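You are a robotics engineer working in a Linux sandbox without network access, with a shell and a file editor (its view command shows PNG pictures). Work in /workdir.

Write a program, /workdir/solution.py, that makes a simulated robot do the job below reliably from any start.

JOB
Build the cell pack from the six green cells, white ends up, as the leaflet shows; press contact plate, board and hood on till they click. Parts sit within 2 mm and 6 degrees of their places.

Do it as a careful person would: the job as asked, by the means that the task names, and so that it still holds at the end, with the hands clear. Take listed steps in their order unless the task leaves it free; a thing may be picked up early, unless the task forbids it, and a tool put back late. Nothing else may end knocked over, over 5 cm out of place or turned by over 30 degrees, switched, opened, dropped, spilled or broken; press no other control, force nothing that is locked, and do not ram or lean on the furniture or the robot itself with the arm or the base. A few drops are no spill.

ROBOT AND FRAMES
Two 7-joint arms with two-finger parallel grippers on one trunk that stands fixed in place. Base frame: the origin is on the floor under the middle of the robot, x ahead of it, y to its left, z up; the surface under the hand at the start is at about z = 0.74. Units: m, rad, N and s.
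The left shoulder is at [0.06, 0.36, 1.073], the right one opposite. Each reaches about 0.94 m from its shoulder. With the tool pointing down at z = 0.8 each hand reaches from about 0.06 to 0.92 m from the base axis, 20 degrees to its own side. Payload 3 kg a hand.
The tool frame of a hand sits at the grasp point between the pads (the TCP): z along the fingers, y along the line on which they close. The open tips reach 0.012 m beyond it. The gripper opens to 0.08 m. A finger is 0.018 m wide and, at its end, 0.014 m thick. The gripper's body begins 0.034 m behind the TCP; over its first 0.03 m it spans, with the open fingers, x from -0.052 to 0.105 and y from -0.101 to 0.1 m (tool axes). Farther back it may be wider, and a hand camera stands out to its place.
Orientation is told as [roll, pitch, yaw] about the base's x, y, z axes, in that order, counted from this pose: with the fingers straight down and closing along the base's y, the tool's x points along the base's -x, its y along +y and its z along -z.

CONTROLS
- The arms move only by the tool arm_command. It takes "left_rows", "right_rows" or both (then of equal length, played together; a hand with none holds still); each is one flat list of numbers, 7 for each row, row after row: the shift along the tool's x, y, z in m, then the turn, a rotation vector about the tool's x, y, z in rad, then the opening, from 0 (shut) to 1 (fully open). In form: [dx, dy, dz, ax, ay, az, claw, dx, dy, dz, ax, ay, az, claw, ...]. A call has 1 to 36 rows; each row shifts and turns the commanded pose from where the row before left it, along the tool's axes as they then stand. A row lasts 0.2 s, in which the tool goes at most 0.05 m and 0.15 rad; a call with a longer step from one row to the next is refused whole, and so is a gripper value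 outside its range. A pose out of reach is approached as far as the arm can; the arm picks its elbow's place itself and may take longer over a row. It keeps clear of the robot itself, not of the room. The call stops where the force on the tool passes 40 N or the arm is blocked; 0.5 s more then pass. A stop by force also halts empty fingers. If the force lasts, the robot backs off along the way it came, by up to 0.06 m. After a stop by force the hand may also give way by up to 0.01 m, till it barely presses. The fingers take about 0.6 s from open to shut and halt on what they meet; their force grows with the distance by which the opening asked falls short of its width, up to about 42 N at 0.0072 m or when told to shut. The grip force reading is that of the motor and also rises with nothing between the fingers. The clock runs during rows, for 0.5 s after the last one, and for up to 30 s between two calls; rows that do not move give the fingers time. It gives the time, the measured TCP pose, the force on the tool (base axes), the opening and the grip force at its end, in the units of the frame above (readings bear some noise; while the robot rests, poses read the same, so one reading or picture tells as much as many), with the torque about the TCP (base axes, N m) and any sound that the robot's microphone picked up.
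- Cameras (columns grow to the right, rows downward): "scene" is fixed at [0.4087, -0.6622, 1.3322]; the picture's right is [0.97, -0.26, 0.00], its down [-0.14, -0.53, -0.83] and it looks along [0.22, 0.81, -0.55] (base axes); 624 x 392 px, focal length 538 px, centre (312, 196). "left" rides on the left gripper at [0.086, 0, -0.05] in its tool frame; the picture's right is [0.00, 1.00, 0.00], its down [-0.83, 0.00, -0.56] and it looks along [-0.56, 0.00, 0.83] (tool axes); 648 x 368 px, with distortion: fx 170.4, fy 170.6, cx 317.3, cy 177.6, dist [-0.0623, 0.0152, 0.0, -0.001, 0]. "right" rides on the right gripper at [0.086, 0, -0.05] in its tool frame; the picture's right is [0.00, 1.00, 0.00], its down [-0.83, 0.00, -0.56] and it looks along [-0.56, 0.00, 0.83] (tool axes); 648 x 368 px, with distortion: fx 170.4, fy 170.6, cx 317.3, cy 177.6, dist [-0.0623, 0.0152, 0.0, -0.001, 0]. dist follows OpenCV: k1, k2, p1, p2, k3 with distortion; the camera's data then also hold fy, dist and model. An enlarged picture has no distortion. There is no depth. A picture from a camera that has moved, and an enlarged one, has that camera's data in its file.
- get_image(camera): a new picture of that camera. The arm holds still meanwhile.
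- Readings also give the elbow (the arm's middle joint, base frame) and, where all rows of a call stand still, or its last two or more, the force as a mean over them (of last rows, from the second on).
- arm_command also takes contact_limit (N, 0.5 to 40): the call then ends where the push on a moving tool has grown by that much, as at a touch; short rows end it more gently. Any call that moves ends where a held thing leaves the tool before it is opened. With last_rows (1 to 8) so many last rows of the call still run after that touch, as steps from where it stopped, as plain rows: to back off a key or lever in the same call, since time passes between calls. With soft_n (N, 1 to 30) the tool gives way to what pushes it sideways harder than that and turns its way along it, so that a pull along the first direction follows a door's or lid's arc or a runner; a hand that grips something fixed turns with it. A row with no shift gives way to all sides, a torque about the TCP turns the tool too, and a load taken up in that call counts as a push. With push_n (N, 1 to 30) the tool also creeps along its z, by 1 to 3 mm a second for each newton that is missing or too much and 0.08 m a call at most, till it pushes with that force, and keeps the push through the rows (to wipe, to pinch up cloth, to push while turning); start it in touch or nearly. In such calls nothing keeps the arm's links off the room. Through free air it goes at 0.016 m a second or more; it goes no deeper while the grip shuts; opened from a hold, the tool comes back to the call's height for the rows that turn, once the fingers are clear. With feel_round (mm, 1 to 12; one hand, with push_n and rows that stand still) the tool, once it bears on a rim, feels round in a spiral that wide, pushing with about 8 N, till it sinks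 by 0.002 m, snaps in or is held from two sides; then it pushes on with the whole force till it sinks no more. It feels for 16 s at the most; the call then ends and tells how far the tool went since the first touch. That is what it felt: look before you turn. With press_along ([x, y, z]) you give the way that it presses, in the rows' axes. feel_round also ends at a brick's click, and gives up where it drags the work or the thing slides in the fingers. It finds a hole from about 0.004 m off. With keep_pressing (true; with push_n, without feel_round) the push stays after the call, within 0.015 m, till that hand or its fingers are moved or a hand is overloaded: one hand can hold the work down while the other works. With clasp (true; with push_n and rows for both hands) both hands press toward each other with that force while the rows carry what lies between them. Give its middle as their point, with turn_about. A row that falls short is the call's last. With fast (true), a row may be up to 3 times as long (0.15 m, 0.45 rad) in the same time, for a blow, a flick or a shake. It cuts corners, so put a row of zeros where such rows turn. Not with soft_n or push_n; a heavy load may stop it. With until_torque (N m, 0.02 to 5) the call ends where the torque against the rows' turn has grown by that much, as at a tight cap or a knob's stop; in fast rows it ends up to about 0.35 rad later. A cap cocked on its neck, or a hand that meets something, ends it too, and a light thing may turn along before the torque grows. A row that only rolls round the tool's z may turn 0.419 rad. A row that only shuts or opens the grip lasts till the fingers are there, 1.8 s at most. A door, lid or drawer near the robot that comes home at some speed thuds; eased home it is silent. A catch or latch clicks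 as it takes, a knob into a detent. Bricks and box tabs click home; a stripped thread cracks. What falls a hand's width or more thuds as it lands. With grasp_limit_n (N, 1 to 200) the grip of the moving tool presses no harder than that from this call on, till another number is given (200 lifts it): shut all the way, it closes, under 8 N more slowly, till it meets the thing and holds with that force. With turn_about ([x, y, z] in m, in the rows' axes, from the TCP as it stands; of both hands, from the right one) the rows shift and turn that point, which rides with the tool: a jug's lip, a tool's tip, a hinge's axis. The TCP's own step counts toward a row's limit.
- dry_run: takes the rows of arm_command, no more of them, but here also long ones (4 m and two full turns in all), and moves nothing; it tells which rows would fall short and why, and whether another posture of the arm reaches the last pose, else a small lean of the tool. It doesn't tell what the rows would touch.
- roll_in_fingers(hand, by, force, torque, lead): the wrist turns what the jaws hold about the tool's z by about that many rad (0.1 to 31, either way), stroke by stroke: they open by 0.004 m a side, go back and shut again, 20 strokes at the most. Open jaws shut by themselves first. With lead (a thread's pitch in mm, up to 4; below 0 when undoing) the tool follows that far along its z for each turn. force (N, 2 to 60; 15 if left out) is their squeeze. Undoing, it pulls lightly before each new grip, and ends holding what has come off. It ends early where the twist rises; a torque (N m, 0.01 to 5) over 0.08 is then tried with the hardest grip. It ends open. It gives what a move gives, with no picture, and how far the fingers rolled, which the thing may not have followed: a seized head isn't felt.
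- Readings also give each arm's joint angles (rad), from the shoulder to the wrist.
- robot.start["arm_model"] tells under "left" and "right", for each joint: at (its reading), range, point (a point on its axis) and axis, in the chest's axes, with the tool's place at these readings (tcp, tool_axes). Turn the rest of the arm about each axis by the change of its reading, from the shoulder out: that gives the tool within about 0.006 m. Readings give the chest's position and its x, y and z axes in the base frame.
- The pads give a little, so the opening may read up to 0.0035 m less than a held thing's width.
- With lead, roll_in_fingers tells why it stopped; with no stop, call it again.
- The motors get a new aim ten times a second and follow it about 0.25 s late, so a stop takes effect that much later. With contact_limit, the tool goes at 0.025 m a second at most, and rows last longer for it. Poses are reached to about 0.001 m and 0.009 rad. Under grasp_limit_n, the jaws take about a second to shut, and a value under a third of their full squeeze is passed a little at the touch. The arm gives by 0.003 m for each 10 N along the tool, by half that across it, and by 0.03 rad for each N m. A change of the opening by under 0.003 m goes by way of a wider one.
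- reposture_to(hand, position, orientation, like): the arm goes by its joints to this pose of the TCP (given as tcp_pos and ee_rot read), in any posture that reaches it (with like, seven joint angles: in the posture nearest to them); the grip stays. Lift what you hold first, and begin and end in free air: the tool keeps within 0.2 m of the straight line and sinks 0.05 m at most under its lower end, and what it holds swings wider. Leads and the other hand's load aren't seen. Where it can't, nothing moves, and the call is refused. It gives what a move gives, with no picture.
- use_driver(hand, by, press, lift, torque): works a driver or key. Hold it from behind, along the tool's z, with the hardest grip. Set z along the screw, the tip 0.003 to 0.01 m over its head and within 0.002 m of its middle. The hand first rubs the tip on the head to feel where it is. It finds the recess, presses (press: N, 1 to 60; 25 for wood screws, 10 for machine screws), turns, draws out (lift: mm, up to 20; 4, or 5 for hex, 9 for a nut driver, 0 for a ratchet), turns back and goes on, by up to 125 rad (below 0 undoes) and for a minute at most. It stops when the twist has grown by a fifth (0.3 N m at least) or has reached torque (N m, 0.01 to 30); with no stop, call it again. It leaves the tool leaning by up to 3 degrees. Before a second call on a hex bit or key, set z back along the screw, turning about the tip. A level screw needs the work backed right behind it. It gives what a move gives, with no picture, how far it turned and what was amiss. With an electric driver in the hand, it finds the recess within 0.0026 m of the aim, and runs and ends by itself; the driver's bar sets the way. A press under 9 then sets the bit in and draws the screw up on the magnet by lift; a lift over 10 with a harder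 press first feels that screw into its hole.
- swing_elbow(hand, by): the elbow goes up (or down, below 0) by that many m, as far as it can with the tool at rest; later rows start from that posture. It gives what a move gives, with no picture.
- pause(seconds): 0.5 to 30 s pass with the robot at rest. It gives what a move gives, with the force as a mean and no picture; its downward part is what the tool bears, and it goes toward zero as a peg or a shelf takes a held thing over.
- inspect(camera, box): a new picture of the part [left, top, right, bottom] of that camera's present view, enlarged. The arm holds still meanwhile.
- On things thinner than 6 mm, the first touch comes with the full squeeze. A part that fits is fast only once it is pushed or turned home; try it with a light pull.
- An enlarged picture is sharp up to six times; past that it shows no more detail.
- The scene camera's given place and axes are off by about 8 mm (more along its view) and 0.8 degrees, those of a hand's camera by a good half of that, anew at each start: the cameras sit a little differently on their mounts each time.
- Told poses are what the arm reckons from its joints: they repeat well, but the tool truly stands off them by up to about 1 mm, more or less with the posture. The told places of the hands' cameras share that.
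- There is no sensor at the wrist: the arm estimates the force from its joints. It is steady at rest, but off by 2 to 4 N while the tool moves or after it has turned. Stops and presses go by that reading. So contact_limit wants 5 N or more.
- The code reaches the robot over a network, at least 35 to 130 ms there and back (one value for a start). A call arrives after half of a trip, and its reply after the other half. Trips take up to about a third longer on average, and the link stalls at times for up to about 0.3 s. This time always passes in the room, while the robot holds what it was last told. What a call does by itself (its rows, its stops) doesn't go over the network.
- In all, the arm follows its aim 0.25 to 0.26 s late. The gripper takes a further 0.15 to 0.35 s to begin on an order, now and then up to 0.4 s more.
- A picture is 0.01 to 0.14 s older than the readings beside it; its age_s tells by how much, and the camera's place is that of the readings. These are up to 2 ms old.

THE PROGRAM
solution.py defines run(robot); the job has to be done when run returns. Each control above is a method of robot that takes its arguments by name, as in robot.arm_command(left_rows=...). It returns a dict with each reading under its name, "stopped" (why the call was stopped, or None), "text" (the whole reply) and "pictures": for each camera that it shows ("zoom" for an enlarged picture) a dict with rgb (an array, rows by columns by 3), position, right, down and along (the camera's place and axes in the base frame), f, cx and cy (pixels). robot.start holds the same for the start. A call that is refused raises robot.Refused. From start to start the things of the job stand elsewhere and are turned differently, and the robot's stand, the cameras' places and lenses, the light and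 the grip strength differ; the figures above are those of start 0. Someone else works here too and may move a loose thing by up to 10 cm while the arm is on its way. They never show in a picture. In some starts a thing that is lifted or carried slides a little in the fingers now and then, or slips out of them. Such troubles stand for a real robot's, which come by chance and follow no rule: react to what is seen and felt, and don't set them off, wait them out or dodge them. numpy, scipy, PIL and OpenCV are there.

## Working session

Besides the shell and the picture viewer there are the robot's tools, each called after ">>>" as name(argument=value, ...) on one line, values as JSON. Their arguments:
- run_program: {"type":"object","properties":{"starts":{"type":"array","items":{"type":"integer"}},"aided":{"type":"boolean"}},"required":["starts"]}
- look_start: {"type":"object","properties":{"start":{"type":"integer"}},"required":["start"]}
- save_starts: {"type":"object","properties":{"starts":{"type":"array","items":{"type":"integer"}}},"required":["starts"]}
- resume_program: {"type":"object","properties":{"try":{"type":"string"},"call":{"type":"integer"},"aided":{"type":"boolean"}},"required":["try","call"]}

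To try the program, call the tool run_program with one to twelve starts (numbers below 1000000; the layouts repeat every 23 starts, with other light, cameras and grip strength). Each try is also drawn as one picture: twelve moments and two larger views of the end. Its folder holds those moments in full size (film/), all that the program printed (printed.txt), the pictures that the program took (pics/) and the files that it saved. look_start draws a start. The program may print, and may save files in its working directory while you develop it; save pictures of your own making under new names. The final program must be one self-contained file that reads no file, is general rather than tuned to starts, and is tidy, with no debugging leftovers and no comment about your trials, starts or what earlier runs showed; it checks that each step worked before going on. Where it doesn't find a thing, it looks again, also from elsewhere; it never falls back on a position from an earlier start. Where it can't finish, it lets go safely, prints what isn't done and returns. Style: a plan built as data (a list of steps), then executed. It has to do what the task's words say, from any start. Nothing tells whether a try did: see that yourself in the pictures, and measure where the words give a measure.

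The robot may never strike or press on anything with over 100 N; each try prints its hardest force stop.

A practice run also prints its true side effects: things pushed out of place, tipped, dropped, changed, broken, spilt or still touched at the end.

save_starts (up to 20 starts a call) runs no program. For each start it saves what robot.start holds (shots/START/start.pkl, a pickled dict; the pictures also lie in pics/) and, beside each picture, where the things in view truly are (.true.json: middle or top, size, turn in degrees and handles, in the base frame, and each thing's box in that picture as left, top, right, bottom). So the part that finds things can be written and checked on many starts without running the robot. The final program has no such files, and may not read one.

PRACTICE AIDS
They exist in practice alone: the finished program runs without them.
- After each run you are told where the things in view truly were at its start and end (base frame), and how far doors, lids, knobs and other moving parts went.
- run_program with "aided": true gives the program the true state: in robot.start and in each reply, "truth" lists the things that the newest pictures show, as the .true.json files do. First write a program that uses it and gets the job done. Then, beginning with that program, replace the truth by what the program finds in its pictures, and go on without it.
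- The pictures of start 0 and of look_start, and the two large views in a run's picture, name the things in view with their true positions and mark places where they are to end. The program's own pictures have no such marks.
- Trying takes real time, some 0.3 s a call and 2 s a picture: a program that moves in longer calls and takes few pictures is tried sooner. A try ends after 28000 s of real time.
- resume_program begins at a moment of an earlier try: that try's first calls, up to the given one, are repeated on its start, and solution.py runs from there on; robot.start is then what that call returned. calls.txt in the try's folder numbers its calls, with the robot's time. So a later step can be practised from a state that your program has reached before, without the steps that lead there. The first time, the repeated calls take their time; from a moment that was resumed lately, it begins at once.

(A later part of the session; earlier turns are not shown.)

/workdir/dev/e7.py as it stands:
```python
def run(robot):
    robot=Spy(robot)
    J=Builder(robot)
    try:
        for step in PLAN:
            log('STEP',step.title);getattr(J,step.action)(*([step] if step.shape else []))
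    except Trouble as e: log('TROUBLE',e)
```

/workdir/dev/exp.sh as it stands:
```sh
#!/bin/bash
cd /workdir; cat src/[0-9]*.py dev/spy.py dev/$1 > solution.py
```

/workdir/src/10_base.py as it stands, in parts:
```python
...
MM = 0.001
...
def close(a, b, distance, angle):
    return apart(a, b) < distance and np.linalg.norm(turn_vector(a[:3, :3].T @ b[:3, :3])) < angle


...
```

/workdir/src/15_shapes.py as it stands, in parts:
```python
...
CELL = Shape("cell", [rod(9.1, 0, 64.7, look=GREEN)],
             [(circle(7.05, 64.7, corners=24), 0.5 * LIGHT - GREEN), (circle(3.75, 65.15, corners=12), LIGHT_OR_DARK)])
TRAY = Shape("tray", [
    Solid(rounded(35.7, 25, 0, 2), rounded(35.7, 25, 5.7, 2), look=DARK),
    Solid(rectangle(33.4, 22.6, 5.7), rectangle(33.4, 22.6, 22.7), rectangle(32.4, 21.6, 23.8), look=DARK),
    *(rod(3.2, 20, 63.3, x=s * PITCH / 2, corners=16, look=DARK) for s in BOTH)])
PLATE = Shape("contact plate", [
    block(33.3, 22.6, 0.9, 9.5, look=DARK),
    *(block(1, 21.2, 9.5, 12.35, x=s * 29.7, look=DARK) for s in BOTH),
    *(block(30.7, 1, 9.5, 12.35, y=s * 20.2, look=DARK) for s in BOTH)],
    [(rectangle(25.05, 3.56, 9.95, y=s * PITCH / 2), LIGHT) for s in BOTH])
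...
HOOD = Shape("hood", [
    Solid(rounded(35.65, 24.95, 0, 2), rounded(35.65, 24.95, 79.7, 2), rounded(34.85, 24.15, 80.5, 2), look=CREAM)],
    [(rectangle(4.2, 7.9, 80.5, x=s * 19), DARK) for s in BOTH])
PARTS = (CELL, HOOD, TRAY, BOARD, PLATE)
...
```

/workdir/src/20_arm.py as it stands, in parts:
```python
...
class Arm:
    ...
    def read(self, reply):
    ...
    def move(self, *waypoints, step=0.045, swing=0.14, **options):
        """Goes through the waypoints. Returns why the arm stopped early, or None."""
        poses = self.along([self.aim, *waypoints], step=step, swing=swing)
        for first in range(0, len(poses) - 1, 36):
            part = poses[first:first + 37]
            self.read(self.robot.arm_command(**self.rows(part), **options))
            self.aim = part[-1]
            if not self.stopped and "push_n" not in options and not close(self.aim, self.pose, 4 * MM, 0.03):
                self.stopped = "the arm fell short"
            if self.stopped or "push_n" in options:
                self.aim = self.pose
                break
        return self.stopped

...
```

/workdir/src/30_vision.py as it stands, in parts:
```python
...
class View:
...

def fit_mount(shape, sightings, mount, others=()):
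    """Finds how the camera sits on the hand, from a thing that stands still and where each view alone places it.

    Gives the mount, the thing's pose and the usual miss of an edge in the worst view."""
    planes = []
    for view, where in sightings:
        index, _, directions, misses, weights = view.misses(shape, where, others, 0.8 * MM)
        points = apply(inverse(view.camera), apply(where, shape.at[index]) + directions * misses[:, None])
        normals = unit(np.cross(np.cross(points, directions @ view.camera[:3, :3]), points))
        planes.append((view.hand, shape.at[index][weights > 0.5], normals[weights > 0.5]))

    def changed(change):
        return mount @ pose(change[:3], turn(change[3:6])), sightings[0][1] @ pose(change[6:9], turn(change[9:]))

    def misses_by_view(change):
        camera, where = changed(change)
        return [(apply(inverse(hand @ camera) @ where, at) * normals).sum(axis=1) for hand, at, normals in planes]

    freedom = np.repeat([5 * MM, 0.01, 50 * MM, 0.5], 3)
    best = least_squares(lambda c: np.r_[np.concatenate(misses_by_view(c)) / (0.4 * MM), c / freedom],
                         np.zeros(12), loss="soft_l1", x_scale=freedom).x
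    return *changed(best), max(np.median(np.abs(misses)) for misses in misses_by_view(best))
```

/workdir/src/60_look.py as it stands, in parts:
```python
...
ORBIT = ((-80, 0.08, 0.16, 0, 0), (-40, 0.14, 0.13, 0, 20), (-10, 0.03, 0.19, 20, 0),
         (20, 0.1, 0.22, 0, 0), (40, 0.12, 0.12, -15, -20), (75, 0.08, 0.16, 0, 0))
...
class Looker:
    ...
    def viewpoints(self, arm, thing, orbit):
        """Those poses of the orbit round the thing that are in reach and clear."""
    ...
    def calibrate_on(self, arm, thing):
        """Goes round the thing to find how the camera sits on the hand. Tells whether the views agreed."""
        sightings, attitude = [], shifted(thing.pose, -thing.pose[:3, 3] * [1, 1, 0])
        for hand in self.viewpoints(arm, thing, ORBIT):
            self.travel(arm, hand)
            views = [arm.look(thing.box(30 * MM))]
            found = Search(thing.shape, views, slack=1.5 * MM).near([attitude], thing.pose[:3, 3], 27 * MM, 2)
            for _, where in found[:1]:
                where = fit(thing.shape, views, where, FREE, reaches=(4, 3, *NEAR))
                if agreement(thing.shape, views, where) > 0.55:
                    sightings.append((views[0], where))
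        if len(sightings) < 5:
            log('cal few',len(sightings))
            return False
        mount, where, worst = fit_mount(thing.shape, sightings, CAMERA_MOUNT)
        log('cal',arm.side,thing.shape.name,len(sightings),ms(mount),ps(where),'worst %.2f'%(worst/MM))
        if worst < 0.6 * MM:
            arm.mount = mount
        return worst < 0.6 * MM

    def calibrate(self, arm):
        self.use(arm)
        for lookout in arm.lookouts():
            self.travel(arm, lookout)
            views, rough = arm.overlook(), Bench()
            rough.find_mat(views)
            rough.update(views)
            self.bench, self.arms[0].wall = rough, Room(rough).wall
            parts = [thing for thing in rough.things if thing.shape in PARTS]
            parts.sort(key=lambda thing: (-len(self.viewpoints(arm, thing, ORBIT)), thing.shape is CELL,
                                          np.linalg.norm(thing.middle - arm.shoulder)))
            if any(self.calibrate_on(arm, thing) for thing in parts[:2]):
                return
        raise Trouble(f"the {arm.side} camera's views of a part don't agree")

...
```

>>> run_program(starts=[0], aided=true)

```text
start 0: the program ran to its end; ended at 256 s after 174 calls; force stops 0; side effects: none; picture: runs/014_start0/film.png
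truly, at the start (base frame, m): cell tray middle [0.729, -0.052, 0.772], turned 71.0 degrees; green cell middle [0.83, 0.3, 0.773], turned -18.0 degrees; green cell middle [0.552, 0.184, 0.773], turned 67.0 degrees; green cell middle [0.62, 0.086, 0.773], turned -50.0 degrees; green cell middle [0.725, 0.12, 0.773], turned -73.0 degrees; green cell middle [0.608, 0.151, 0.773], turned 51.0 degrees; green cell middle [0.77, 0.076, 0.773], turned 178.0 degrees; contact plate middle [0.537, 0.034, 0.746], turned 96.0 degrees; usb board middle [0.746, -0.17, 0.746], turned -13.0 degrees; case hood middle [0.597, -0.202, 0.78], turned -130.0 degrees; dead cell middle [0.736, 0.322, 0.778], turned -90.0 degrees; cell stand middle [0.76, 0.25, 0.749], turned -90.0 degrees; dead cell middle [0.784, 0.226, 0.778], turned -90.0 degrees; battery cover middle [0.75, -0.436, 0.755], turned -90.0 degrees; board rest middle [0.81, -0.075, 0.747], turned -90.0 degrees
truly, at the end (base frame, m): cell tray middle [0.436, -0.041, 0.772], turned 90.0 degrees; green cell middle [0.83, 0.3, 0.773], turned -18.0 degrees; green cell middle [0.447, -0.041, 0.779], turned 67.0 degrees; green cell middle [0.447, -0.019, 0.779], turned -51.0 degrees; green cell middle [0.426, -0.019, 0.779], turned -74.0 degrees; green cell middle [0.447, -0.062, 0.779], turned 51.0 degrees; green cell middle [0.426, -0.041, 0.779], turned 177.0 degrees; contact plate middle [0.537, 0.034, 0.746], turned 96.0 degrees; usb board middle [0.746, -0.17, 0.746], turned -13.0 degrees; case hood middle [0.597, -0.202, 0.78], turned -130.0 degrees; dead cell middle [0.784, 0.226, 0.778], turned -90.0 degrees; dead cell middle [0.736, 0.322, 0.778], turned -90.0 degrees; cell stand middle [0.76, 0.25, 0.749], turned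 -90.0 degrees; leaflet middle [0.958, 0.042, 0.873], turned -91.0 degrees; board rest middle [0.81, -0.075, 0.747], turned -90.0 degrees; battery cover middle [0.75, -0.436, 0.755], turned -90.0 degrees
```

```bash
cd /workdir; grep -v '^  #\|^found' runs/014_start0/log.txt | cut -c1-190; grep -c repost runs/014_start0/log.txt
```

```text
STEP find the parts
cal left contact plate 6 [-4.05  2.9   0.73][6.9 6.7 7.5] [537.4 34.6 742.5] yaw 95.9 tilt 0.9 worst 0.27
cal right hood 6 [-10.6    0.32   4.7 ][-9.4 -0.9  4. ] [597.0 -202.3 740.0] yaw 50.2 tilt 0.1 worst 0.12
STEP stand the tray where both hands reach it
plan tray left 36 27.8 from [727.7 -52.7 788.0] yaw -19.4 tilt 0.0 to [439.6 -40.3 788.0] yaw -0.0 tilt 0.0 cost 0.19 gap 30.0
sight tray [730.4 -52.5 740.0] yaw 70.3 tilt 0.0 d [2.62 0.21] -0.29 0.91
held tray [-0.0 -0.0 -47.4] yaw 90.1 tilt 0.0 -> [0.5 0.1 -46.2] yaw 90.7 tilt 1.8 0.68
size [437.6 -41.0 742.5] yaw -90.3 tilt 0.0 d [-2.6   0.27  2.51] 0.94
STEP put cell 1 into the tray
plan cell left 53.7 18.2 from [619.4 85.2 805.7] yaw 0.0 tilt 0.0 to [448.3 -19.6 883.5] yaw -0.3 tilt 0.0 cost 0.00 gap 26.1
sight cell [623.0 86.0 740.0] yaw 0.0 tilt 0.0 d [3.59 0.88] 0.00 0.88
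held cell [-0.6 0.0 -66.2] yaw 0.0 tilt 0.2 -> [-2.7 0.6 -63.5] yaw -0.0 tilt 0.5 0.71
sight tray [437.2 -40.5 742.5] yaw -90.2 tilt 0.0 d [-0.32  0.49] 0.05 0.99
DOWN [-0.18  0.42  0.4 ] short 7.0
size [437.4 -41.0 742.7] yaw -89.9 tilt 0.0 d [ 0.16 -0.48  0.24] 0.95
REL cell [-20.9 10.5 6.2] yaw 0.1 tilt 0.5 0.99
STEP put cell 2 into the tray
plan cell left 53.7 18.2 from [551.3 183.4 805.7] yaw 0.0 tilt 0.0 to [448.1 -41.0 891.1] yaw 0.1 tilt 0.0 cost 0.00 gap 30.0
sight cell [554.5 183.8 740.0] yaw 0.0 tilt 0.0 d [3.11 0.38] 0.00 0.9
held cell [-0.6 0.2 -65.9] yaw 0.0 tilt 0.4 -> [-2.6 0.6 -63.4] yaw -0.0 tilt 0.6 0.75
sight pack [437.3 -40.3 742.7] yaw -90.2 tilt 0.0 d [-0.05  0.71] -0.25 0.9
DOWN [-0.29 -0.08  0.12] short 14.6
size [437.1 -40.9 742.8] yaw -90.0 tilt 0.0 d [-0.25 -0.65  0.01] 0.95
REL cell [0.0 10.4 6.1] yaw 0.0 tilt 0.2 0.98
STEP put cell 3 into the tray
plan cell left 53.7 18.2 from [607.2 150.2 805.7] yaw 0.0 tilt 0.0 to [447.8 -62.3 891.2] yaw 0.0 tilt 0.0 cost 0.00 gap 30.0
sight cell [610.6 151.0 740.0] yaw 0.0 tilt 0.0 d [3.4  0.79] 0.00 0.9
held cell [-1.2 0.0 -66.2] yaw 0.2 tilt 0.2 -> [-3.1 0.5 -63.6] yaw 0.2 tilt 0.5 0.74
sight pack [437.3 -40.6 742.8] yaw -90.2 tilt 0.0 d [0.25 0.31] -0.19 0.92
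DOWN [-0.48  0.69 -0.33] short 14.2
size [436.7 -41.0 742.8] yaw -90.3 tilt 0.0 d [-0.6  -0.35  0.  ] 0.94
REL cell [20.8 10.7 6.0] yaw 0.0 tilt 0.4 0.98
STEP put cell 4 into the tray
plan cell left 53.7 18.2 from [724.0 119.4 805.7] yaw 0.0 tilt 0.0 to [426.1 -19.5 891.2] yaw -0.3 tilt 0.0 cost 0.00 gap 26.6
sight cell [727.6 120.8 740.0] yaw 0.0 tilt 0.0 d [3.61 1.36] 0.00 0.88
held cell [-0.6 0.1 -66.3] yaw 0.1 tilt 0.2 -> [-2.9 0.3 -63.9] yaw 0.1 tilt 0.8 0.67
sight pack [436.4 -39.9 742.8] yaw -90.5 tilt 0.0 d [-0.32  1.04] -0.25 0.92
DOWN [ 0.12  0.17 -0.02] short 13.9
size [436.4 -40.4 742.9] yaw -90.4 tilt 0.0 d [-0.01 -0.49  0.09] 0.95
REL cell [-20.9 -10.5 6.4] yaw -0.0 tilt 0.2 0.9
STEP put cell 5 into the tray
plan cell left 53.7 18.2 from [768.7 75.1 805.7] yaw 0.0 tilt 0.0 to [425.7 -40.3 891.3] yaw -0.4 tilt 0.0 cost 0.07 gap 30.0
sight cell [772.6 76.4 740.0] yaw 0.0 tilt 0.0 d [3.89 1.29] 0.00 0.89
held cell [-0.1 0.1 -65.9] yaw 0.0 tilt 0.3 -> [-1.8 0.5 -63.5] yaw -0.0 tilt 0.4 0.68
sight pack [436.7 -40.3 742.9] yaw -90.2 tilt 0.0 d [0.31 0.12] 0.25 0.86
DOWN [ 0.17 -0.31 -0.13] short 14.3
size [436.2 -40.8 742.7] yaw -90.6 tilt 0.0 d [-0.55 -0.5  -0.17] 0.96
REL cell [-0.1 -9.9 6.3] yaw -0.1 tilt 0.7 0.95
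STEP put cell 6 into the tray
plan cell left 53.7 18.2 from [828.7 299.3 805.7] yaw 0.0 tilt 0.0 to [425.2 -62.1 891.1] yaw -0.6 tilt 0.0 cost 0.10 gap 28.9
sight cell [832.6 301.0 740.0] yaw 0.0 tilt 0.0 d [3.93 1.67] 0.00 0.89
TROUBLE the left hand did not get where it should (the arm fell short)
1
```

```bash
cd /workdir && tail -8 runs/014_start0/log.txt | cut -c1-250; grep repost runs/014_start0/log.txt; sed -n '/STEP put cell 4/,/STEP put cell 5/p' runs/014_start0/log.txt | grep '#' | cut -c1-150
```

```text
STEP put cell 6 into the tray
plan cell left 53.7 18.2 from [828.7 299.3 805.7] yaw 0.0 tilt 0.0 to [425.2 -62.1 891.1] yaw -0.6 tilt 0.0 cost 0.10 gap 28.9
  #171 254.8 l n15 [829.5 295.7 851.2] [-0.005, -0.002, -0.003] E [ 368  327 1177] F [-0.1, 0.8, 0.2] w 0.0316 0.1  
  #172 look f=826
sight cell [832.6 301.0 740.0] yaw 0.0 tilt 0.0 d [3.93 1.67] 0.00 0.89
  #173 look f=163
  #174 256.3 l n3 [833.9 296.9 821. ] [-0.005, -0.002, -0.003] E [ 375  327 1154] F [-0.1, 0.9, 0.5] w 0.0316 0.1  
TROUBLE the left hand did not get where it should (the arm fell short)
  #59 101.5 repost left [0.414, 0.286, 0.396, 2.18, -0.133, 0.728, 0.89] [ 0.4   0.28  0.4   2.19 -0.14  0.72  0.89] None
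  #127 193.7 l n14 [725.  118.2 851.5] [-0.003, -0.002, 0.0] E [ 323  278 1248] F [-1.7, -0.9, 0.2] w 0.031 0.0  
  #128 look f=827
  #129 look f=163
  #130 195.2 l n3 [728.1 119.1 821.7] [-0.003, -0.002, -0.002] E [ 333  275 1231] F [0.5, 0.6, 0.1] w 0.031 0.1  
  #131 196.4 l n3 [727.9 120.4 821.9] [-0.003, -0.002, -0.002] E [ 333  276 1232] F [-0.7, 0.3, -0.3] w 0.031 0.0  
  #132 197.9 l n2 [728.  120.4 806.2] [-0.003, -0.002, -0.002] E [ 337  275 1224] F [0.2, -0.4, 0.5] w 0.031 0.3 {'contact_limit': 8} 
  #133 199.1 l n1 [728.1 120.5 806.3] [-0.003, -0.002, -0.002] E [ 337  275 1224] F [0.1, -0.5, 0.6] w 0.0171 41.4  
  #134 204.8 l n25 [426.5 -20.2 891. ] [-0.005, -0.005, -0.01] E [ 174  262 1363] F [0.6, -1.4, -0.5] w 0.0171 41.7  
  #135 look f=559
  #136 look f=708
  #137 206.0 l n1 [427.9 -19.5 891. ] [-0.007, -0.014, -0.01] E [ 174  263 1363] F [0.7, -1.1, -0.1] w 0.0171 41.5  
  #138 207.4 l n4 [428.7 -20.4 834.3] [-0.007, -0.014, -0.01] E [ 204  240 1340] F [0.1, -0.6, 0.1] w 0.0171 41.7  
  #139 208.6 l n3 [428.3 -18.6 834.7] [-0.007, -0.014, -0.01] E [ 204  241 1341] F [-0.1, -1.1, 0.0] w 0.0171 42.1  
  #140 209.8 l n3 [427.8 -18.3 833.8] [-0.007, -0.014, -0.01] E [ 204  241 1341] F [0.5, -0.2, 0.0] w 0.0171 41.7  
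  #141 211.0 l n3 [427.5 -18.4 834.9] [-0.007, -0.014, -0.01] E [ 203  242 1342] F [0.1, -0.2, -0.5] w 0.0171 41.6  
  #142 212.4 l n4 [428.1 -18.4 826.6] [-0.007, -0.014, -0.01] E [ 208  238 1338] F [0.9, 0.1, -0.9] w 0.0171 42.0 {'contact_limit': 6} 
  #143 214.0 l n1 [428.1 -18.4 826.6] [-0.007, -0.014, -0.01] E [ 208  238 1338] F [0.8, 0.3, -0.2] w 0.0299 0.0  
  #144 215.2 l n3 [427.3 -17.4 871.8] [-0.007, -0.014, -0.01] E [ 184  257 1357] F [0.5, -0.9, -0.6] w 0.0299 0.0  
  #145 216.8 l n5 [408.9 -38.9 877.5] [-0.002, -0.003, -0.204] E [ 180  253 1357] F [-0.7, 0.9, -0.2] w 0.0798 0.0  
  #146 look f=514
  #147 220.0 l n12 [429.6 -14.2 877.1] [0.005, -0.007, -1.429] E [ 193  271 1358] F [-1.6, 2.4, -1.2] w 0.0798 0.1  
  #148 look f=470
```

```bash
cd /workdir && python3 - <<'EOF'
def sub(f,a,b):
    s=open('src/'+f).read();assert a in s,(f,a);open('src/'+f,'w').write(s.replace(a,b))
sub('30_vision.py','def fit_mount(shape, sightings, mount, others=()):','def fit_mount(thing, sightings, mount):')
sub('30_vision.py','from a thing that stands still and where each view alone places it.','from a thing that stands level and where each view alone places it.')
sub('30_vision.py','''    planes = []
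    for view, where in sightings:
        index, _, directions, misses, weights = view.misses(shape, where, others, 0.8 * MM)''','''    shape, planes = thing.shape, []
    for view, where in sightings:
        index, _, directions, misses, weights = view.misses(shape, where, (), 0.8 * MM)''')
sub('30_vision.py','sightings[0][1] @ pose','thing.pose @ pose')
sub('30_vision.py','np.repeat([5 * MM, 0.01, 50 * MM, 0.5], 3)','np.r_[[5 * MM] * 3, [0.01] * 3, 0.05, 0.05, 1e-5, 1e-4, 1e-4, 0.5]')
sub('30_vision.py','''    best = least_squares(lambda c: np.r_[np.concatenate(misses_by_view(c)) / (0.4 * MM), c / freedom],
                         np.zeros(12), loss="soft_l1", x_scale=freedom).x
''','''    best = least_squares(lambda c: np.r_[np.arcsinh(np.concatenate(misses_by_view(c)) / (0.5 * MM)), c / freedom],
                         np.zeros(12), x_scale=freedom).x
''')
sub('60_look.py','fit_mount(thing.shape, sightings','fit_mount(thing, sightings')
sub('60_look.py','''            parts = [thing for thing in rough.things if thing.shape in PARTS]
            parts.sort(key=lambda thing: (-len(self.viewpoints(arm, thing, ORBIT)), thing.shape is CELL,
''','''            parts = [thing for thing in rough.things if thing.shape in (HOOD, TRAY, CELL, PLATE)]
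            parts.sort(key=lambda thing: (-len(self.viewpoints(arm, thing, ORBIT)), thing.shape is PLATE,
''')
sub('20_arm.py','close(self.aim, self.pose, 4 * MM, 0.03)','close(self.aim, self.pose, 9 * MM, 0.04)')
EOF
cat > dev/ed.py <<'EOF'
def sub(f,a,b):
    import glob
    f=glob.glob('/workdir/src/%s*'%f)[0];s=open(f).read();assert s.count(a)==1,(f,a,s.count(a));open(f,'w').write(s.replace(a,b))
def span(f,a,b,new):
    import glob
    f=glob.glob('/workdir/src/%s*'%f)[0];s=open(f).read();i=s.index(a);j=s.index(b,i) if b else len(s);open(f,'w').write(s[:i]+new+s[j:])
EOF
dev/exp.sh e7.py
```

```text
(no output)
```

>>> run_program(starts=[0], aided=true)

```text
start 0: the program ran to its end; ended at 417 s after 282 calls; force stops 0; side effects: none; picture: runs/015_start0/film.png
truly, at the start (base frame, m): cell tray middle [0.729, -0.052, 0.772], turned 71.0 degrees; green cell middle [0.83, 0.3, 0.773], turned -18.0 degrees; green cell middle [0.552, 0.184, 0.773], turned 67.0 degrees; green cell middle [0.62, 0.086, 0.773], turned -50.0 degrees; green cell middle [0.725, 0.12, 0.773], turned -73.0 degrees; green cell middle [0.608, 0.151, 0.773], turned 51.0 degrees; green cell middle [0.77, 0.076, 0.773], turned 178.0 degrees; contact plate middle [0.537, 0.034, 0.746], turned 96.0 degrees; usb board middle [0.746, -0.17, 0.746], turned -13.0 degrees; case hood middle [0.597, -0.202, 0.78], turned -130.0 degrees; dead cell middle [0.736, 0.322, 0.778], turned -90.0 degrees; cell stand middle [0.76, 0.25, 0.749], turned -90.0 degrees; dead cell middle [0.784, 0.226, 0.778], turned -90.0 degrees; battery cover middle [0.75, -0.436, 0.755], turned -90.0 degrees; board rest middle [0.81, -0.075, 0.747], turned -90.0 degrees
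truly, at the end (base frame, m): cell tray middle [0.438, -0.04, 0.772], turned 90.0 degrees; green cell middle [0.427, -0.061, 0.779], turned -18.0 degrees; green cell middle [0.449, -0.04, 0.779], turned 66.0 degrees; green cell middle [0.449, -0.019, 0.779], turned -50.0 degrees; green cell middle [0.427, -0.018, 0.779], turned -74.0 degrees; green cell middle [0.449, -0.061, 0.779], turned 51.0 degrees; green cell middle [0.427, -0.04, 0.779], turned 177.0 degrees; contact plate middle [0.438, -0.04, 0.81], turned 89.0 degrees; usb board middle [0.438, -0.04, 0.82], turned -90.0 degrees; case hood middle [0.438, -0.04, 0.786], turned -90.0 degrees; dead cell middle [0.736, 0.322, 0.778], turned -90.0 degrees; board rest middle [0.81, -0.075, 0.747], turned -90.0 degrees; cell stand middle [0.76, 0.25, 0.749], turned -90.0 degrees
```

```bash
cd /workdir; grep '^cal\|DOWN' runs/015_start0/log.txt; sed -n '/STEP put cell 6/,$p' runs/015_start0/log.txt | grep -v '^  #\|^found'  | cut -c1-190; sed -n '/STEP press/,$p' runs/015_start0/log.txt | grep 'push_n\|limit.: 6'  | sed 's/\] \[.*F/ F/' | cut -c1-190
```

```text
cal left cell 6 [-2.47  2.76  3.5 ][10.  -0.3  3.8] [551.8 183.8 740.0] yaw -1.3 tilt 0.0 worst 0.17
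cal right hood 6 [-10.1    0.08   4.86][-9.7 -3.6 -0.2] [596.8 -202.3 740.0] yaw 50.5 tilt 0.0 worst 0.15
DOWN [-0.55 -0.26 -0.11] short 5.3
DOWN [-0.11 -0.29 -0.07] short 13.8
DOWN [-0.34  0.85  0.61] short 11.9
DOWN [0.39 0.17 0.49] short 12.1
DOWN [-0.27  0.06  0.27] short 12.3
DOWN [0.43 0.44 0.33] short 12.1
DOWN [-0.16 -0.01  2.65] short -2.0
DOWN [0.11 0.49 2.3 ] short -2.0
DOWN [ 0.32 -0.06  2.12] short -2.0
STEP put cell 6 into the tray
plan cell left 53.7 18.2 from [829.1 299.8 805.7] yaw 0.0 tilt 0.0 to [427.1 -62.1 888.5] yaw -0.1 tilt 0.0 cost 0.10 gap 28.9
sight cell [829.8 300.7 740.0] yaw 0.0 tilt 0.0 d [0.66 0.89] 0.00 0.94
held cell [0.7 0.1 -66.1] yaw 0.2 tilt 0.2 -> [1.2 -0.3 -65.8] yaw 0.2 tilt 0.4 0.68
sight pack [437.7 -41.1 740.1] yaw -90.1 tilt 0.0 d [-0.07 -0.42] 0.08 0.86
DOWN [0.43 0.44 0.33] short 12.1
size [437.7 -41.0 740.0] yaw -90.2 tilt 0.0 d [-0.05  0.13 -0.04] 0.96
REL cell [21.4 -10.5 6.1] yaw -0.0 tilt 0.2 0.96
STEP press the contact plate on
examine contact plate [536.5 33.5 740.0] yaw 96.6 tilt 0.0 -> [537.4 33.8 740.0] yaw 96.3 tilt 0.0 0.97
plan contact plate left 1.5 45.2 from [537.4 33.8 753.5] yaw -83.7 tilt 0.0 to [437.7 -41.0 836.2] yaw -90.2 tilt 0.0 cost 0.16 gap 10.8
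sight contact plate [537.4 33.7 740.0] yaw 96.3 tilt 0.0 d [-0.06 -0.17] 0.02 0.96
held contact plate [-0.1 0.0 -13.6] yaw -179.8 tilt 0.3 -> [-0.0 0.2 -13.4] yaw -179.9 tilt 0.5 0.97
sight pack [437.9 -41.2 740.0] yaw -90.1 tilt 0.0 d [ 0.21 -0.14] 0.09 0.82
DOWN [-0.16 -0.01  2.65] short -2.0
PUSH 10 [-0.16 -0.21  0.55] 1
EASE [-0.46  0.19  0.65]
size [437.3 -40.5 740.8] yaw -89.9 tilt 0.0 d [-0.56  0.67  0.73] 0.9
REL contact plate [0.2 -0.1 62.9] yaw -0.6 tilt 0.2 0.93
STEP press the board on
examine board [746.5 -170.3 740.0] yaw 167.5 tilt 0.0 -> [746.0 -170.9 740.0] yaw 167.4 tilt 0.0 1.0
plan board right 3.5 45 from [746.0 -170.9 755.5] yaw 77.4 tilt 0.0 to [437.3 -40.5 843.6] yaw 0.1 tilt 0.0 cost 0.12 gap 12.3
size [437.1 -41.2 740.5] yaw -90.1 tilt 0.0 d [-0.21 -0.69 -0.33] 0.99
sight board [745.8 -171.1 740.0] yaw 167.4 tilt 0.0 d [-0.18 -0.27] 0.03 0.97
held board [0.0 0.0 -15.1] yaw 90.3 tilt 0.2 -> [-0.2 -0.0 -15.0] yaw 90.3 tilt 0.7 0.58
sight pack [437.3 -41.5 740.5] yaw -90.0 tilt 0.0 d [ 0.13 -0.27] 0.14 0.99
DOWN [0.11 0.49 2.3 ] short -2.0
PUSH 10 [0.31 0.79 0.2 ] 1
EASE [0.41 0.79 0.3 ]
size [437.3 -40.6 740.2] yaw -90.0 tilt 0.0 d [ 0.09  0.82 -0.24] 0.97
REL board [0.1 -0.2 73.5] yaw 0.0 tilt 0.7 0.98
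STEP press the hood on
plan hood right 58 49.9 from [597.1 -201.7 810.0] yaw 50.0 tilt 0.0 to [437.3 -40.6 908.0] yaw 90.0 tilt 0.0 cost 0.07 gap 30.0
sight hood [596.8 -202.0 740.0] yaw 50.4 tilt 0.0 d [-0.3  -0.33] 0.42 1.0
held hood [0.5 0.0 -70.6] yaw -0.0 tilt 0.1 -> [0.5 -0.2 -70.5] yaw 0.3 tilt 0.1 0.94
sight pack [437.4 -40.5 740.2] yaw -90.2 tilt 0.0 d [0.07 0.16] -0.21 1.0
DOWN [ 0.32 -0.06  2.12] short -2.0
PUSH 10 [0.62 0.24 0.12] 1
EASE [0.62 0.04 0.22]
size [438.3 -40.1 740.5] yaw -90.0 tilt 0.0 d [0.84 0.4  0.26] 1.0
REL hood [0.1 -0.5 5.7] yaw -0.5 tilt 0.2 0.99
  #214 311.0 l n7 [437.6 -41.3 817.1 F [-1.3, 3.7, 5.7] w 0.0444 41.7 {'contact_limit': 6} heard: snap
  #215 313.2 l n8 [437.6 -41.5 817.  F [-0.9, 1.1, 9.0] w 0.0444 41.9 {'push_n': 10} 
  #216 314.8 l n5 [437.3 -41.1 817.1 F [-0.6, 0.8, 1.4] w 0.0444 42.1 {'push_n': 2} 
  #250 365.4 r n5 [437.8 -40.9 828.7 F [-1.4, 0.8, 2.4] w 0.0441 42.1 {'contact_limit': 6} heard: snap | stopped in row 5 (right hand): touch
  #251 367.7 r n8 [438.  -40.6 828.6 F [-3.4, -1.1, 11.2] w 0.0441 41.9 {'push_n': 10} 
  #252 369.3 r n5 [438.1 -40.6 828.7 F [-1.0, 1.1, 1.7] w 0.0441 41.5 {'push_n': 2} 
  #274 403.9 r n27 [437.7 -41.  816.5 F [-0.9, -2.1, 3.8] w 0.0496 42.0 {'contact_limit': 6} heard: snap
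  #275 406.2 r n8 [438.  -40.7 816.5 F [-2.6, -2.9, 10.0] w 0.0496 42.3 {'push_n': 10} 
  #276 407.8 r n5 [438.  -40.9 816.6 F [-0.3, -1.0, 0.7] w 0.0496 42.3 {'push_n': 2} 
```

```bash
cd /workdir && wc -l src/* dev/*.py && cat src/10_base.py src/15_shapes.py
```

```text
    92 src/10_base.py
   181 src/15_shapes.py
   190 src/20_arm.py
   220 src/30_vision.py
   175 src/40_find.py
    73 src/50_room.py
   154 src/60_look.py
   236 src/70_carry.py
   163 src/80_build.py
    53 dev/base.py
    45 dev/cal0.py
    27 dev/dims.py
    40 dev/dims2.py
    31 dev/e1.py
    64 dev/e2.py
    12 dev/e3.py
    12 dev/e4.py
     8 dev/e5.py
    17 dev/e6.py
     7 dev/e7.py
     6 dev/ed.py
    11 dev/f1.py
    12 dev/f2.py
    30 dev/k1.py
    13 dev/lay.py
     7 dev/lay2.py
    23 dev/lib.py
    13 dev/models.py
    15 dev/mont.py
    14 dev/r1.py
     4 dev/show.py
    29 dev/spy.py
    15 dev/t1.py
  1992 total
"""Builds the cell pack: six cells into the tray, then contact plate, board and hood."""
import functools
import itertools
import math
import re
from dataclasses import dataclass

import cv2
import numpy as np
from scipy.optimize import least_squares
from scipy.spatial import ConvexHull, cKDTree
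from scipy.spatial.transform import Rotation

MM = 0.001
X, Y, Z = np.eye(3)
TOOL_DOWN = np.diag([-1.0, 1.0, -1.0])


class Trouble(Exception):
    """A step went wrong in a way that a new look and another try may mend."""


# ---------------------------------------------------------------- poses (4 x 4 matrices)

def turn(vector):
    return cv2.Rodrigues(np.asarray(vector, float))[0]


def turn_vector(matrix):
    return Rotation.from_matrix(matrix).as_rotvec()


def pose(place=(0, 0, 0), axes=np.eye(3)):
    out = np.eye(4)
    out[:3, :3], out[:3, 3] = axes, place
    return out


def inverse(p):
    return pose(-p[:3, :3].T @ p[:3, 3], p[:3, :3].T)


def apply(p, points):
    return np.asarray(points, float) @ p[:3, :3].T + p[:3, 3]


def shifted(p, by):
    return pose(p[:3, 3] + by, p[:3, :3])


def at_height(p, z):
    return shifted(p, (z - p[2, 3]) * Z)


def unit(v):
    return v / np.maximum(np.linalg.norm(v, axis=-1, keepdims=True), 1e-12)


def wrap(angle, period=2 * math.pi):
    return (angle + period / 2) % period - period / 2


def heading(angle):
    return np.array([math.cos(angle), math.sin(angle), 0.0])


def lean_and_yaw(axes):
    """Splits a rotation into a turn about the vertical and a lean (level rotation vector) after it."""
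    lean = unit(np.cross(Z, axes[:, 2])) * math.acos(np.clip(axes[2, 2], -1, 1))
    level = turn(-lean) @ axes
    return lean, math.atan2(level[1, 0], level[0, 0])


def tilt_of(p):
    return math.acos(np.clip(p[2, 2], -1, 1))


def yaw_of(p):
    return lean_and_yaw(p[:3, :3])[1]


def apart(a, b):
    return float(np.linalg.norm(a[:3, 3] - b[:3, 3]))


def close(a, b, distance, angle):
    return apart(a, b) < distance and np.linalg.norm(turn_vector(a[:3, :3].T @ b[:3, :3])) < angle


def tool_axes(yaw, pitch=0.0):
    """The camera faces along yaw; with a positive pitch it looks more steeply down."""
    return turn(yaw * Z) @ turn(pitch * Y) @ TOOL_DOWN


# ---------------------------------------------------------------- shapes (sizes are given in mm)

# How the inside of an edge differs from its outside: weights on red, green and blue,
# and last the weight of a step in brightness either way.
LIGHT = np.array([0.33, 0.34, 0.33, 0])
DARK = -LIGHT
LIGHT_OR_DARK = np.array([0, 0, 0, 1.0])
GREEN = np.array([-0.65, 1.0, -0.35, 0])
BLUE = np.array([-0.8, -0.2, 1.0, 0])
RED = np.array([1.0, -0.8, -0.2, 0])
TAN = np.array([1.0, 0.0, -1.0, 0])
CREAM = LIGHT_OR_DARK + TAN


def rectangle(half_x, half_y, z, x=0.0, y=0.0):
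    return np.array([[x - half_x, y - half_y, z], [x + half_x, y - half_y, z],
                     [x + half_x, y + half_y, z], [x - half_x, y + half_y, z]]) * MM


def circle(radius, z, x=0.0, y=0.0, corners=36):
    angle = np.arange(corners) * 2 * math.pi / corners
    return np.c_[x + radius * np.cos(angle), y + radius * np.sin(angle), np.full(corners, z)] * MM


def rounded(half_x, half_y, z, radius):
    ring = circle(radius, z, corners=12) @ turn(math.pi / 12 * Z)
    return ring + np.sign(ring) * [half_x - 0.966 * radius, half_y - 0.966 * radius, 0] * MM


def spaced(a, b, gap):
    count = max(1, round(np.linalg.norm(b - a) / gap))
    return a + np.outer((np.arange(count) + 0.5) / count, b - a)


class Solid:
    """A convex body round some outlines; look tells how it stands out from what is behind it."""

    def __init__(self, *outlines, look=None):
        self.corners, self.look = np.vstack(outlines), look
        self.hull = ConvexHull(self.corners)
        planes = np.unique(self.hull.equations.round(6), axis=0)
        self.normals, self.offsets = planes[:, :3], planes[:, 3]

    def edges(self):
        for face, others in enumerate(self.hull.neighbors):
            for k, other in enumerate(others):
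                one, two = self.hull.equations[[face, other], :3]
                if other > face and one @ two < 0.9999:
                    yield *self.corners[np.delete(self.hull.simplices[face], k)], one, two

    def distance(self, points):
        return (points @ self.normals.T + self.offsets).max(axis=1)

    def crossing(self, eye, points, grown=0.0):
        """Where the rays from the eye enter the body, in parts of the way to the points; inf for a miss."""
        start = self.normals @ eye + self.offsets - grown
        rate = (points - eye) @ self.normals.T
        share = -start / np.where(np.abs(rate) < 1e-12, 1e-12, rate)
        enter = np.where(rate < 0, share, 0).max(axis=1)
        leave = np.where(rate >= 0, share, np.inf).min(axis=1)
        return np.where(enter < leave, enter, np.inf)

    def surface(self, gap):
        points = [self.corners]
        for a, b, c in self.corners[self.hull.simplices]:
            count = math.ceil(max(np.linalg.norm([b - a, c - a], axis=1)) / gap)
            u, v = np.mgrid[:count + 1, :count + 1].reshape(2, -1) / count
            points.append((a + np.outer(u, b - a) + np.outer(v, c - a))[u + v <= 1.0001])
        points = np.vstack(points)
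        return points[np.unique(np.round(points / gap), axis=0, return_index=True)[1]]


def block(half_x, half_y, low, high, x=0.0, y=0.0, look=None):
    return Solid(rectangle(half_x, half_y, low, x, y), rectangle(half_x, half_y, high, x, y), look=look)


def rod(radius, low, high, x=0.0, bevel=1.0, corners=36, look=None):
    rings = ((radius - bevel, low), (radius, low + bevel), (radius, high - bevel), (radius - bevel, high))
    return Solid(*(circle(r, z, x, corners=corners) for r, z in rings), look=look)


class Shape:
    """A thing as solids and as marks on its faces. Its origin is the middle of its foot, x its long axis."""

    def __init__(self, name, solids, marks=(), gap=2 * MM):
        self.name, self.solids, self.marks = name, solids, marks
        self.corners = np.vstack([solid.corners for solid in solids])
        self.half = np.abs(self.corners[:, :2]).max(axis=0)
        self.height = self.corners[:, 2].max()
        self.middle = self.height / 2 * Z
        self.radius = np.linalg.norm(self.corners - self.middle, axis=1).max()
        self.is_round = abs(self.half[0] - self.half[1]) < 0.1 * MM
        self.cloud = np.vstack([solid.surface(2 * gap) for solid in solids])
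        samples = []
        for solid in solids:
            if solid.look is not None:
                for a, b, one, two in solid.edges():
                    samples += [(p, unit(b - a), unit(one + two), one, two, solid.look) for p in spaced(a, b, gap)]
        outlines = len(samples)
        for outline, look in marks:
            up = unit(np.cross(outline[1] - outline[0], outline[2] - outline[1]))
            for a, b in zip(outline, np.roll(outline, -1, axis=0)):
                samples += [(p, unit(b - a), np.cross(unit(b - a), up), up, up, look) for p in spaced(a, b, gap)]
        self.at, self.way, self.out, self.face_one, self.face_two, self.look = map(np.array, zip(*samples))
        self.is_mark = np.arange(len(samples)) >= outlines

    def shown(self, eye):
        """The edge samples that an eye at this place in the thing's frame sees."""
        sight = unit(eye - self.at)
        one, two = (sight * self.face_one).sum(axis=1), (sight * self.face_two).sum(axis=1)
        index = np.flatnonzero(np.where(self.is_mark, one > 0.2, one * two < 0))
        mark = self.is_mark[index]
        beside = self.at[index] + 0.5 * MM * self.out[index] + 0.2 * MM * self.face_one[index] * mark[:, None]
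        nearest = np.min([solid.crossing(eye, beside) for solid in self.solids], axis=0)
        return index[np.where(mark, nearest > 1, np.isinf(nearest))]

    def joined(self, part, seat):
        """This shape with the part on its seat."""
        solids = [Solid(apply(seat, solid.corners), look=solid.look) for solid in part.solids]
        marks = [(apply(seat, outline), look) for outline, look in part.marks]
        return Shape("pack", [*self.solids, *solids], [*self.marks, *marks])

    def box(self, margin):
        x, y = self.half + margin
        return np.array([[s * x, t * y, z] for s in BOTH for t in BOTH for z in (0, self.height)])


BOTH = (-1, 1)
PITCH = 21.4

CELL = Shape("cell", [rod(9.1, 0, 64.7, look=GREEN)],
             [(circle(7.05, 64.7, corners=24), 0.5 * LIGHT - GREEN), (circle(3.75, 65.15, corners=12), LIGHT_OR_DARK)])
TRAY = Shape("tray", [
    Solid(rounded(35.7, 25, 0, 2), rounded(35.7, 25, 5.7, 2), look=DARK),
    Solid(rectangle(33.4, 22.6, 5.7), rectangle(33.4, 22.6, 22.7), rectangle(32.4, 21.6, 23.8), look=DARK),
    *(rod(3.2, 20, 63.3, x=s * PITCH / 2, corners=16, look=DARK) for s in BOTH)])
PLATE = Shape("contact plate", [
    block(33.3, 22.6, 0.9, 9.5, look=DARK),
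    *(block(1, 21.2, 9.5, 12.35, x=s * 29.7, look=DARK) for s in BOTH),
    *(block(30.7, 1, 9.5, 12.35, y=s * 20.2, look=DARK) for s in BOTH)],
    [(rectangle(25.05, 3.56, 9.95, y=s * PITCH / 2), LIGHT) for s in BOTH])
BOARD = Shape("board", [
    block(27.83, 17.84, 0.2, 1.4, look=GREEN), *(block(3.5, 7.2, 1.4, 12.8, x=s * 19) for s in BOTH)],
    [(rectangle(1.05, 5.8, 13, x=s * 19.8), BLUE) for s in BOTH])
HOOD = Shape("hood", [
    Solid(rounded(35.65, 24.95, 0, 2), rounded(35.65, 24.95, 79.7, 2), rounded(34.85, 24.15, 80.5, 2), look=CREAM)],
    [(rectangle(4.2, 7.9, 80.5, x=s * 19), DARK) for s in BOTH])

PARTS = (CELL, HOOD, TRAY, BOARD, PLATE)

DEAD_CELL = Shape("dead cell", [rod(9.1, 5, 69.7, corners=12), rod(9.2, 29, 47, bevel=0.1, look=RED)],
                  [(circle(7.05, 69.7, corners=12), LIGHT)], gap=1.5 * MM)
STAND = Shape("cell stand", [block(90, 42, 0, 18.5, look=TAN)], gap=4 * MM)
REST = Shape("board rest", [block(38, 28, 0, 2, look=CREAM), block(20, 10, 2, 13)])
LEAFLET = Shape("leaflet", [Solid(rectangle(96.5, 210, 0), rectangle(1, 210, 265, x=25), look=0.5 * LIGHT + CREAM)],
                gap=8 * MM)
MAT = Shape("mat", [block(370, 390, -1, 0, look=-TAN)], gap=20 * MM)


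@dataclass(eq=False)
class Thing:
    shape: Shape
    pose: np.ndarray
    doubted: bool = False

    @property
    def middle(self):
        return apply(self.pose, self.shape.middle)

    @property
    def cloud(self):
        return apply(self.pose, self.shape.cloud)

    def box(self, margin=10 * MM):
        return apply(self.pose, self.shape.box(margin))

    def distance(self, points):
        local = apply(inverse(self.pose), points)
        return min(solid.distance(local).min() for solid in self.shape.solids)
```

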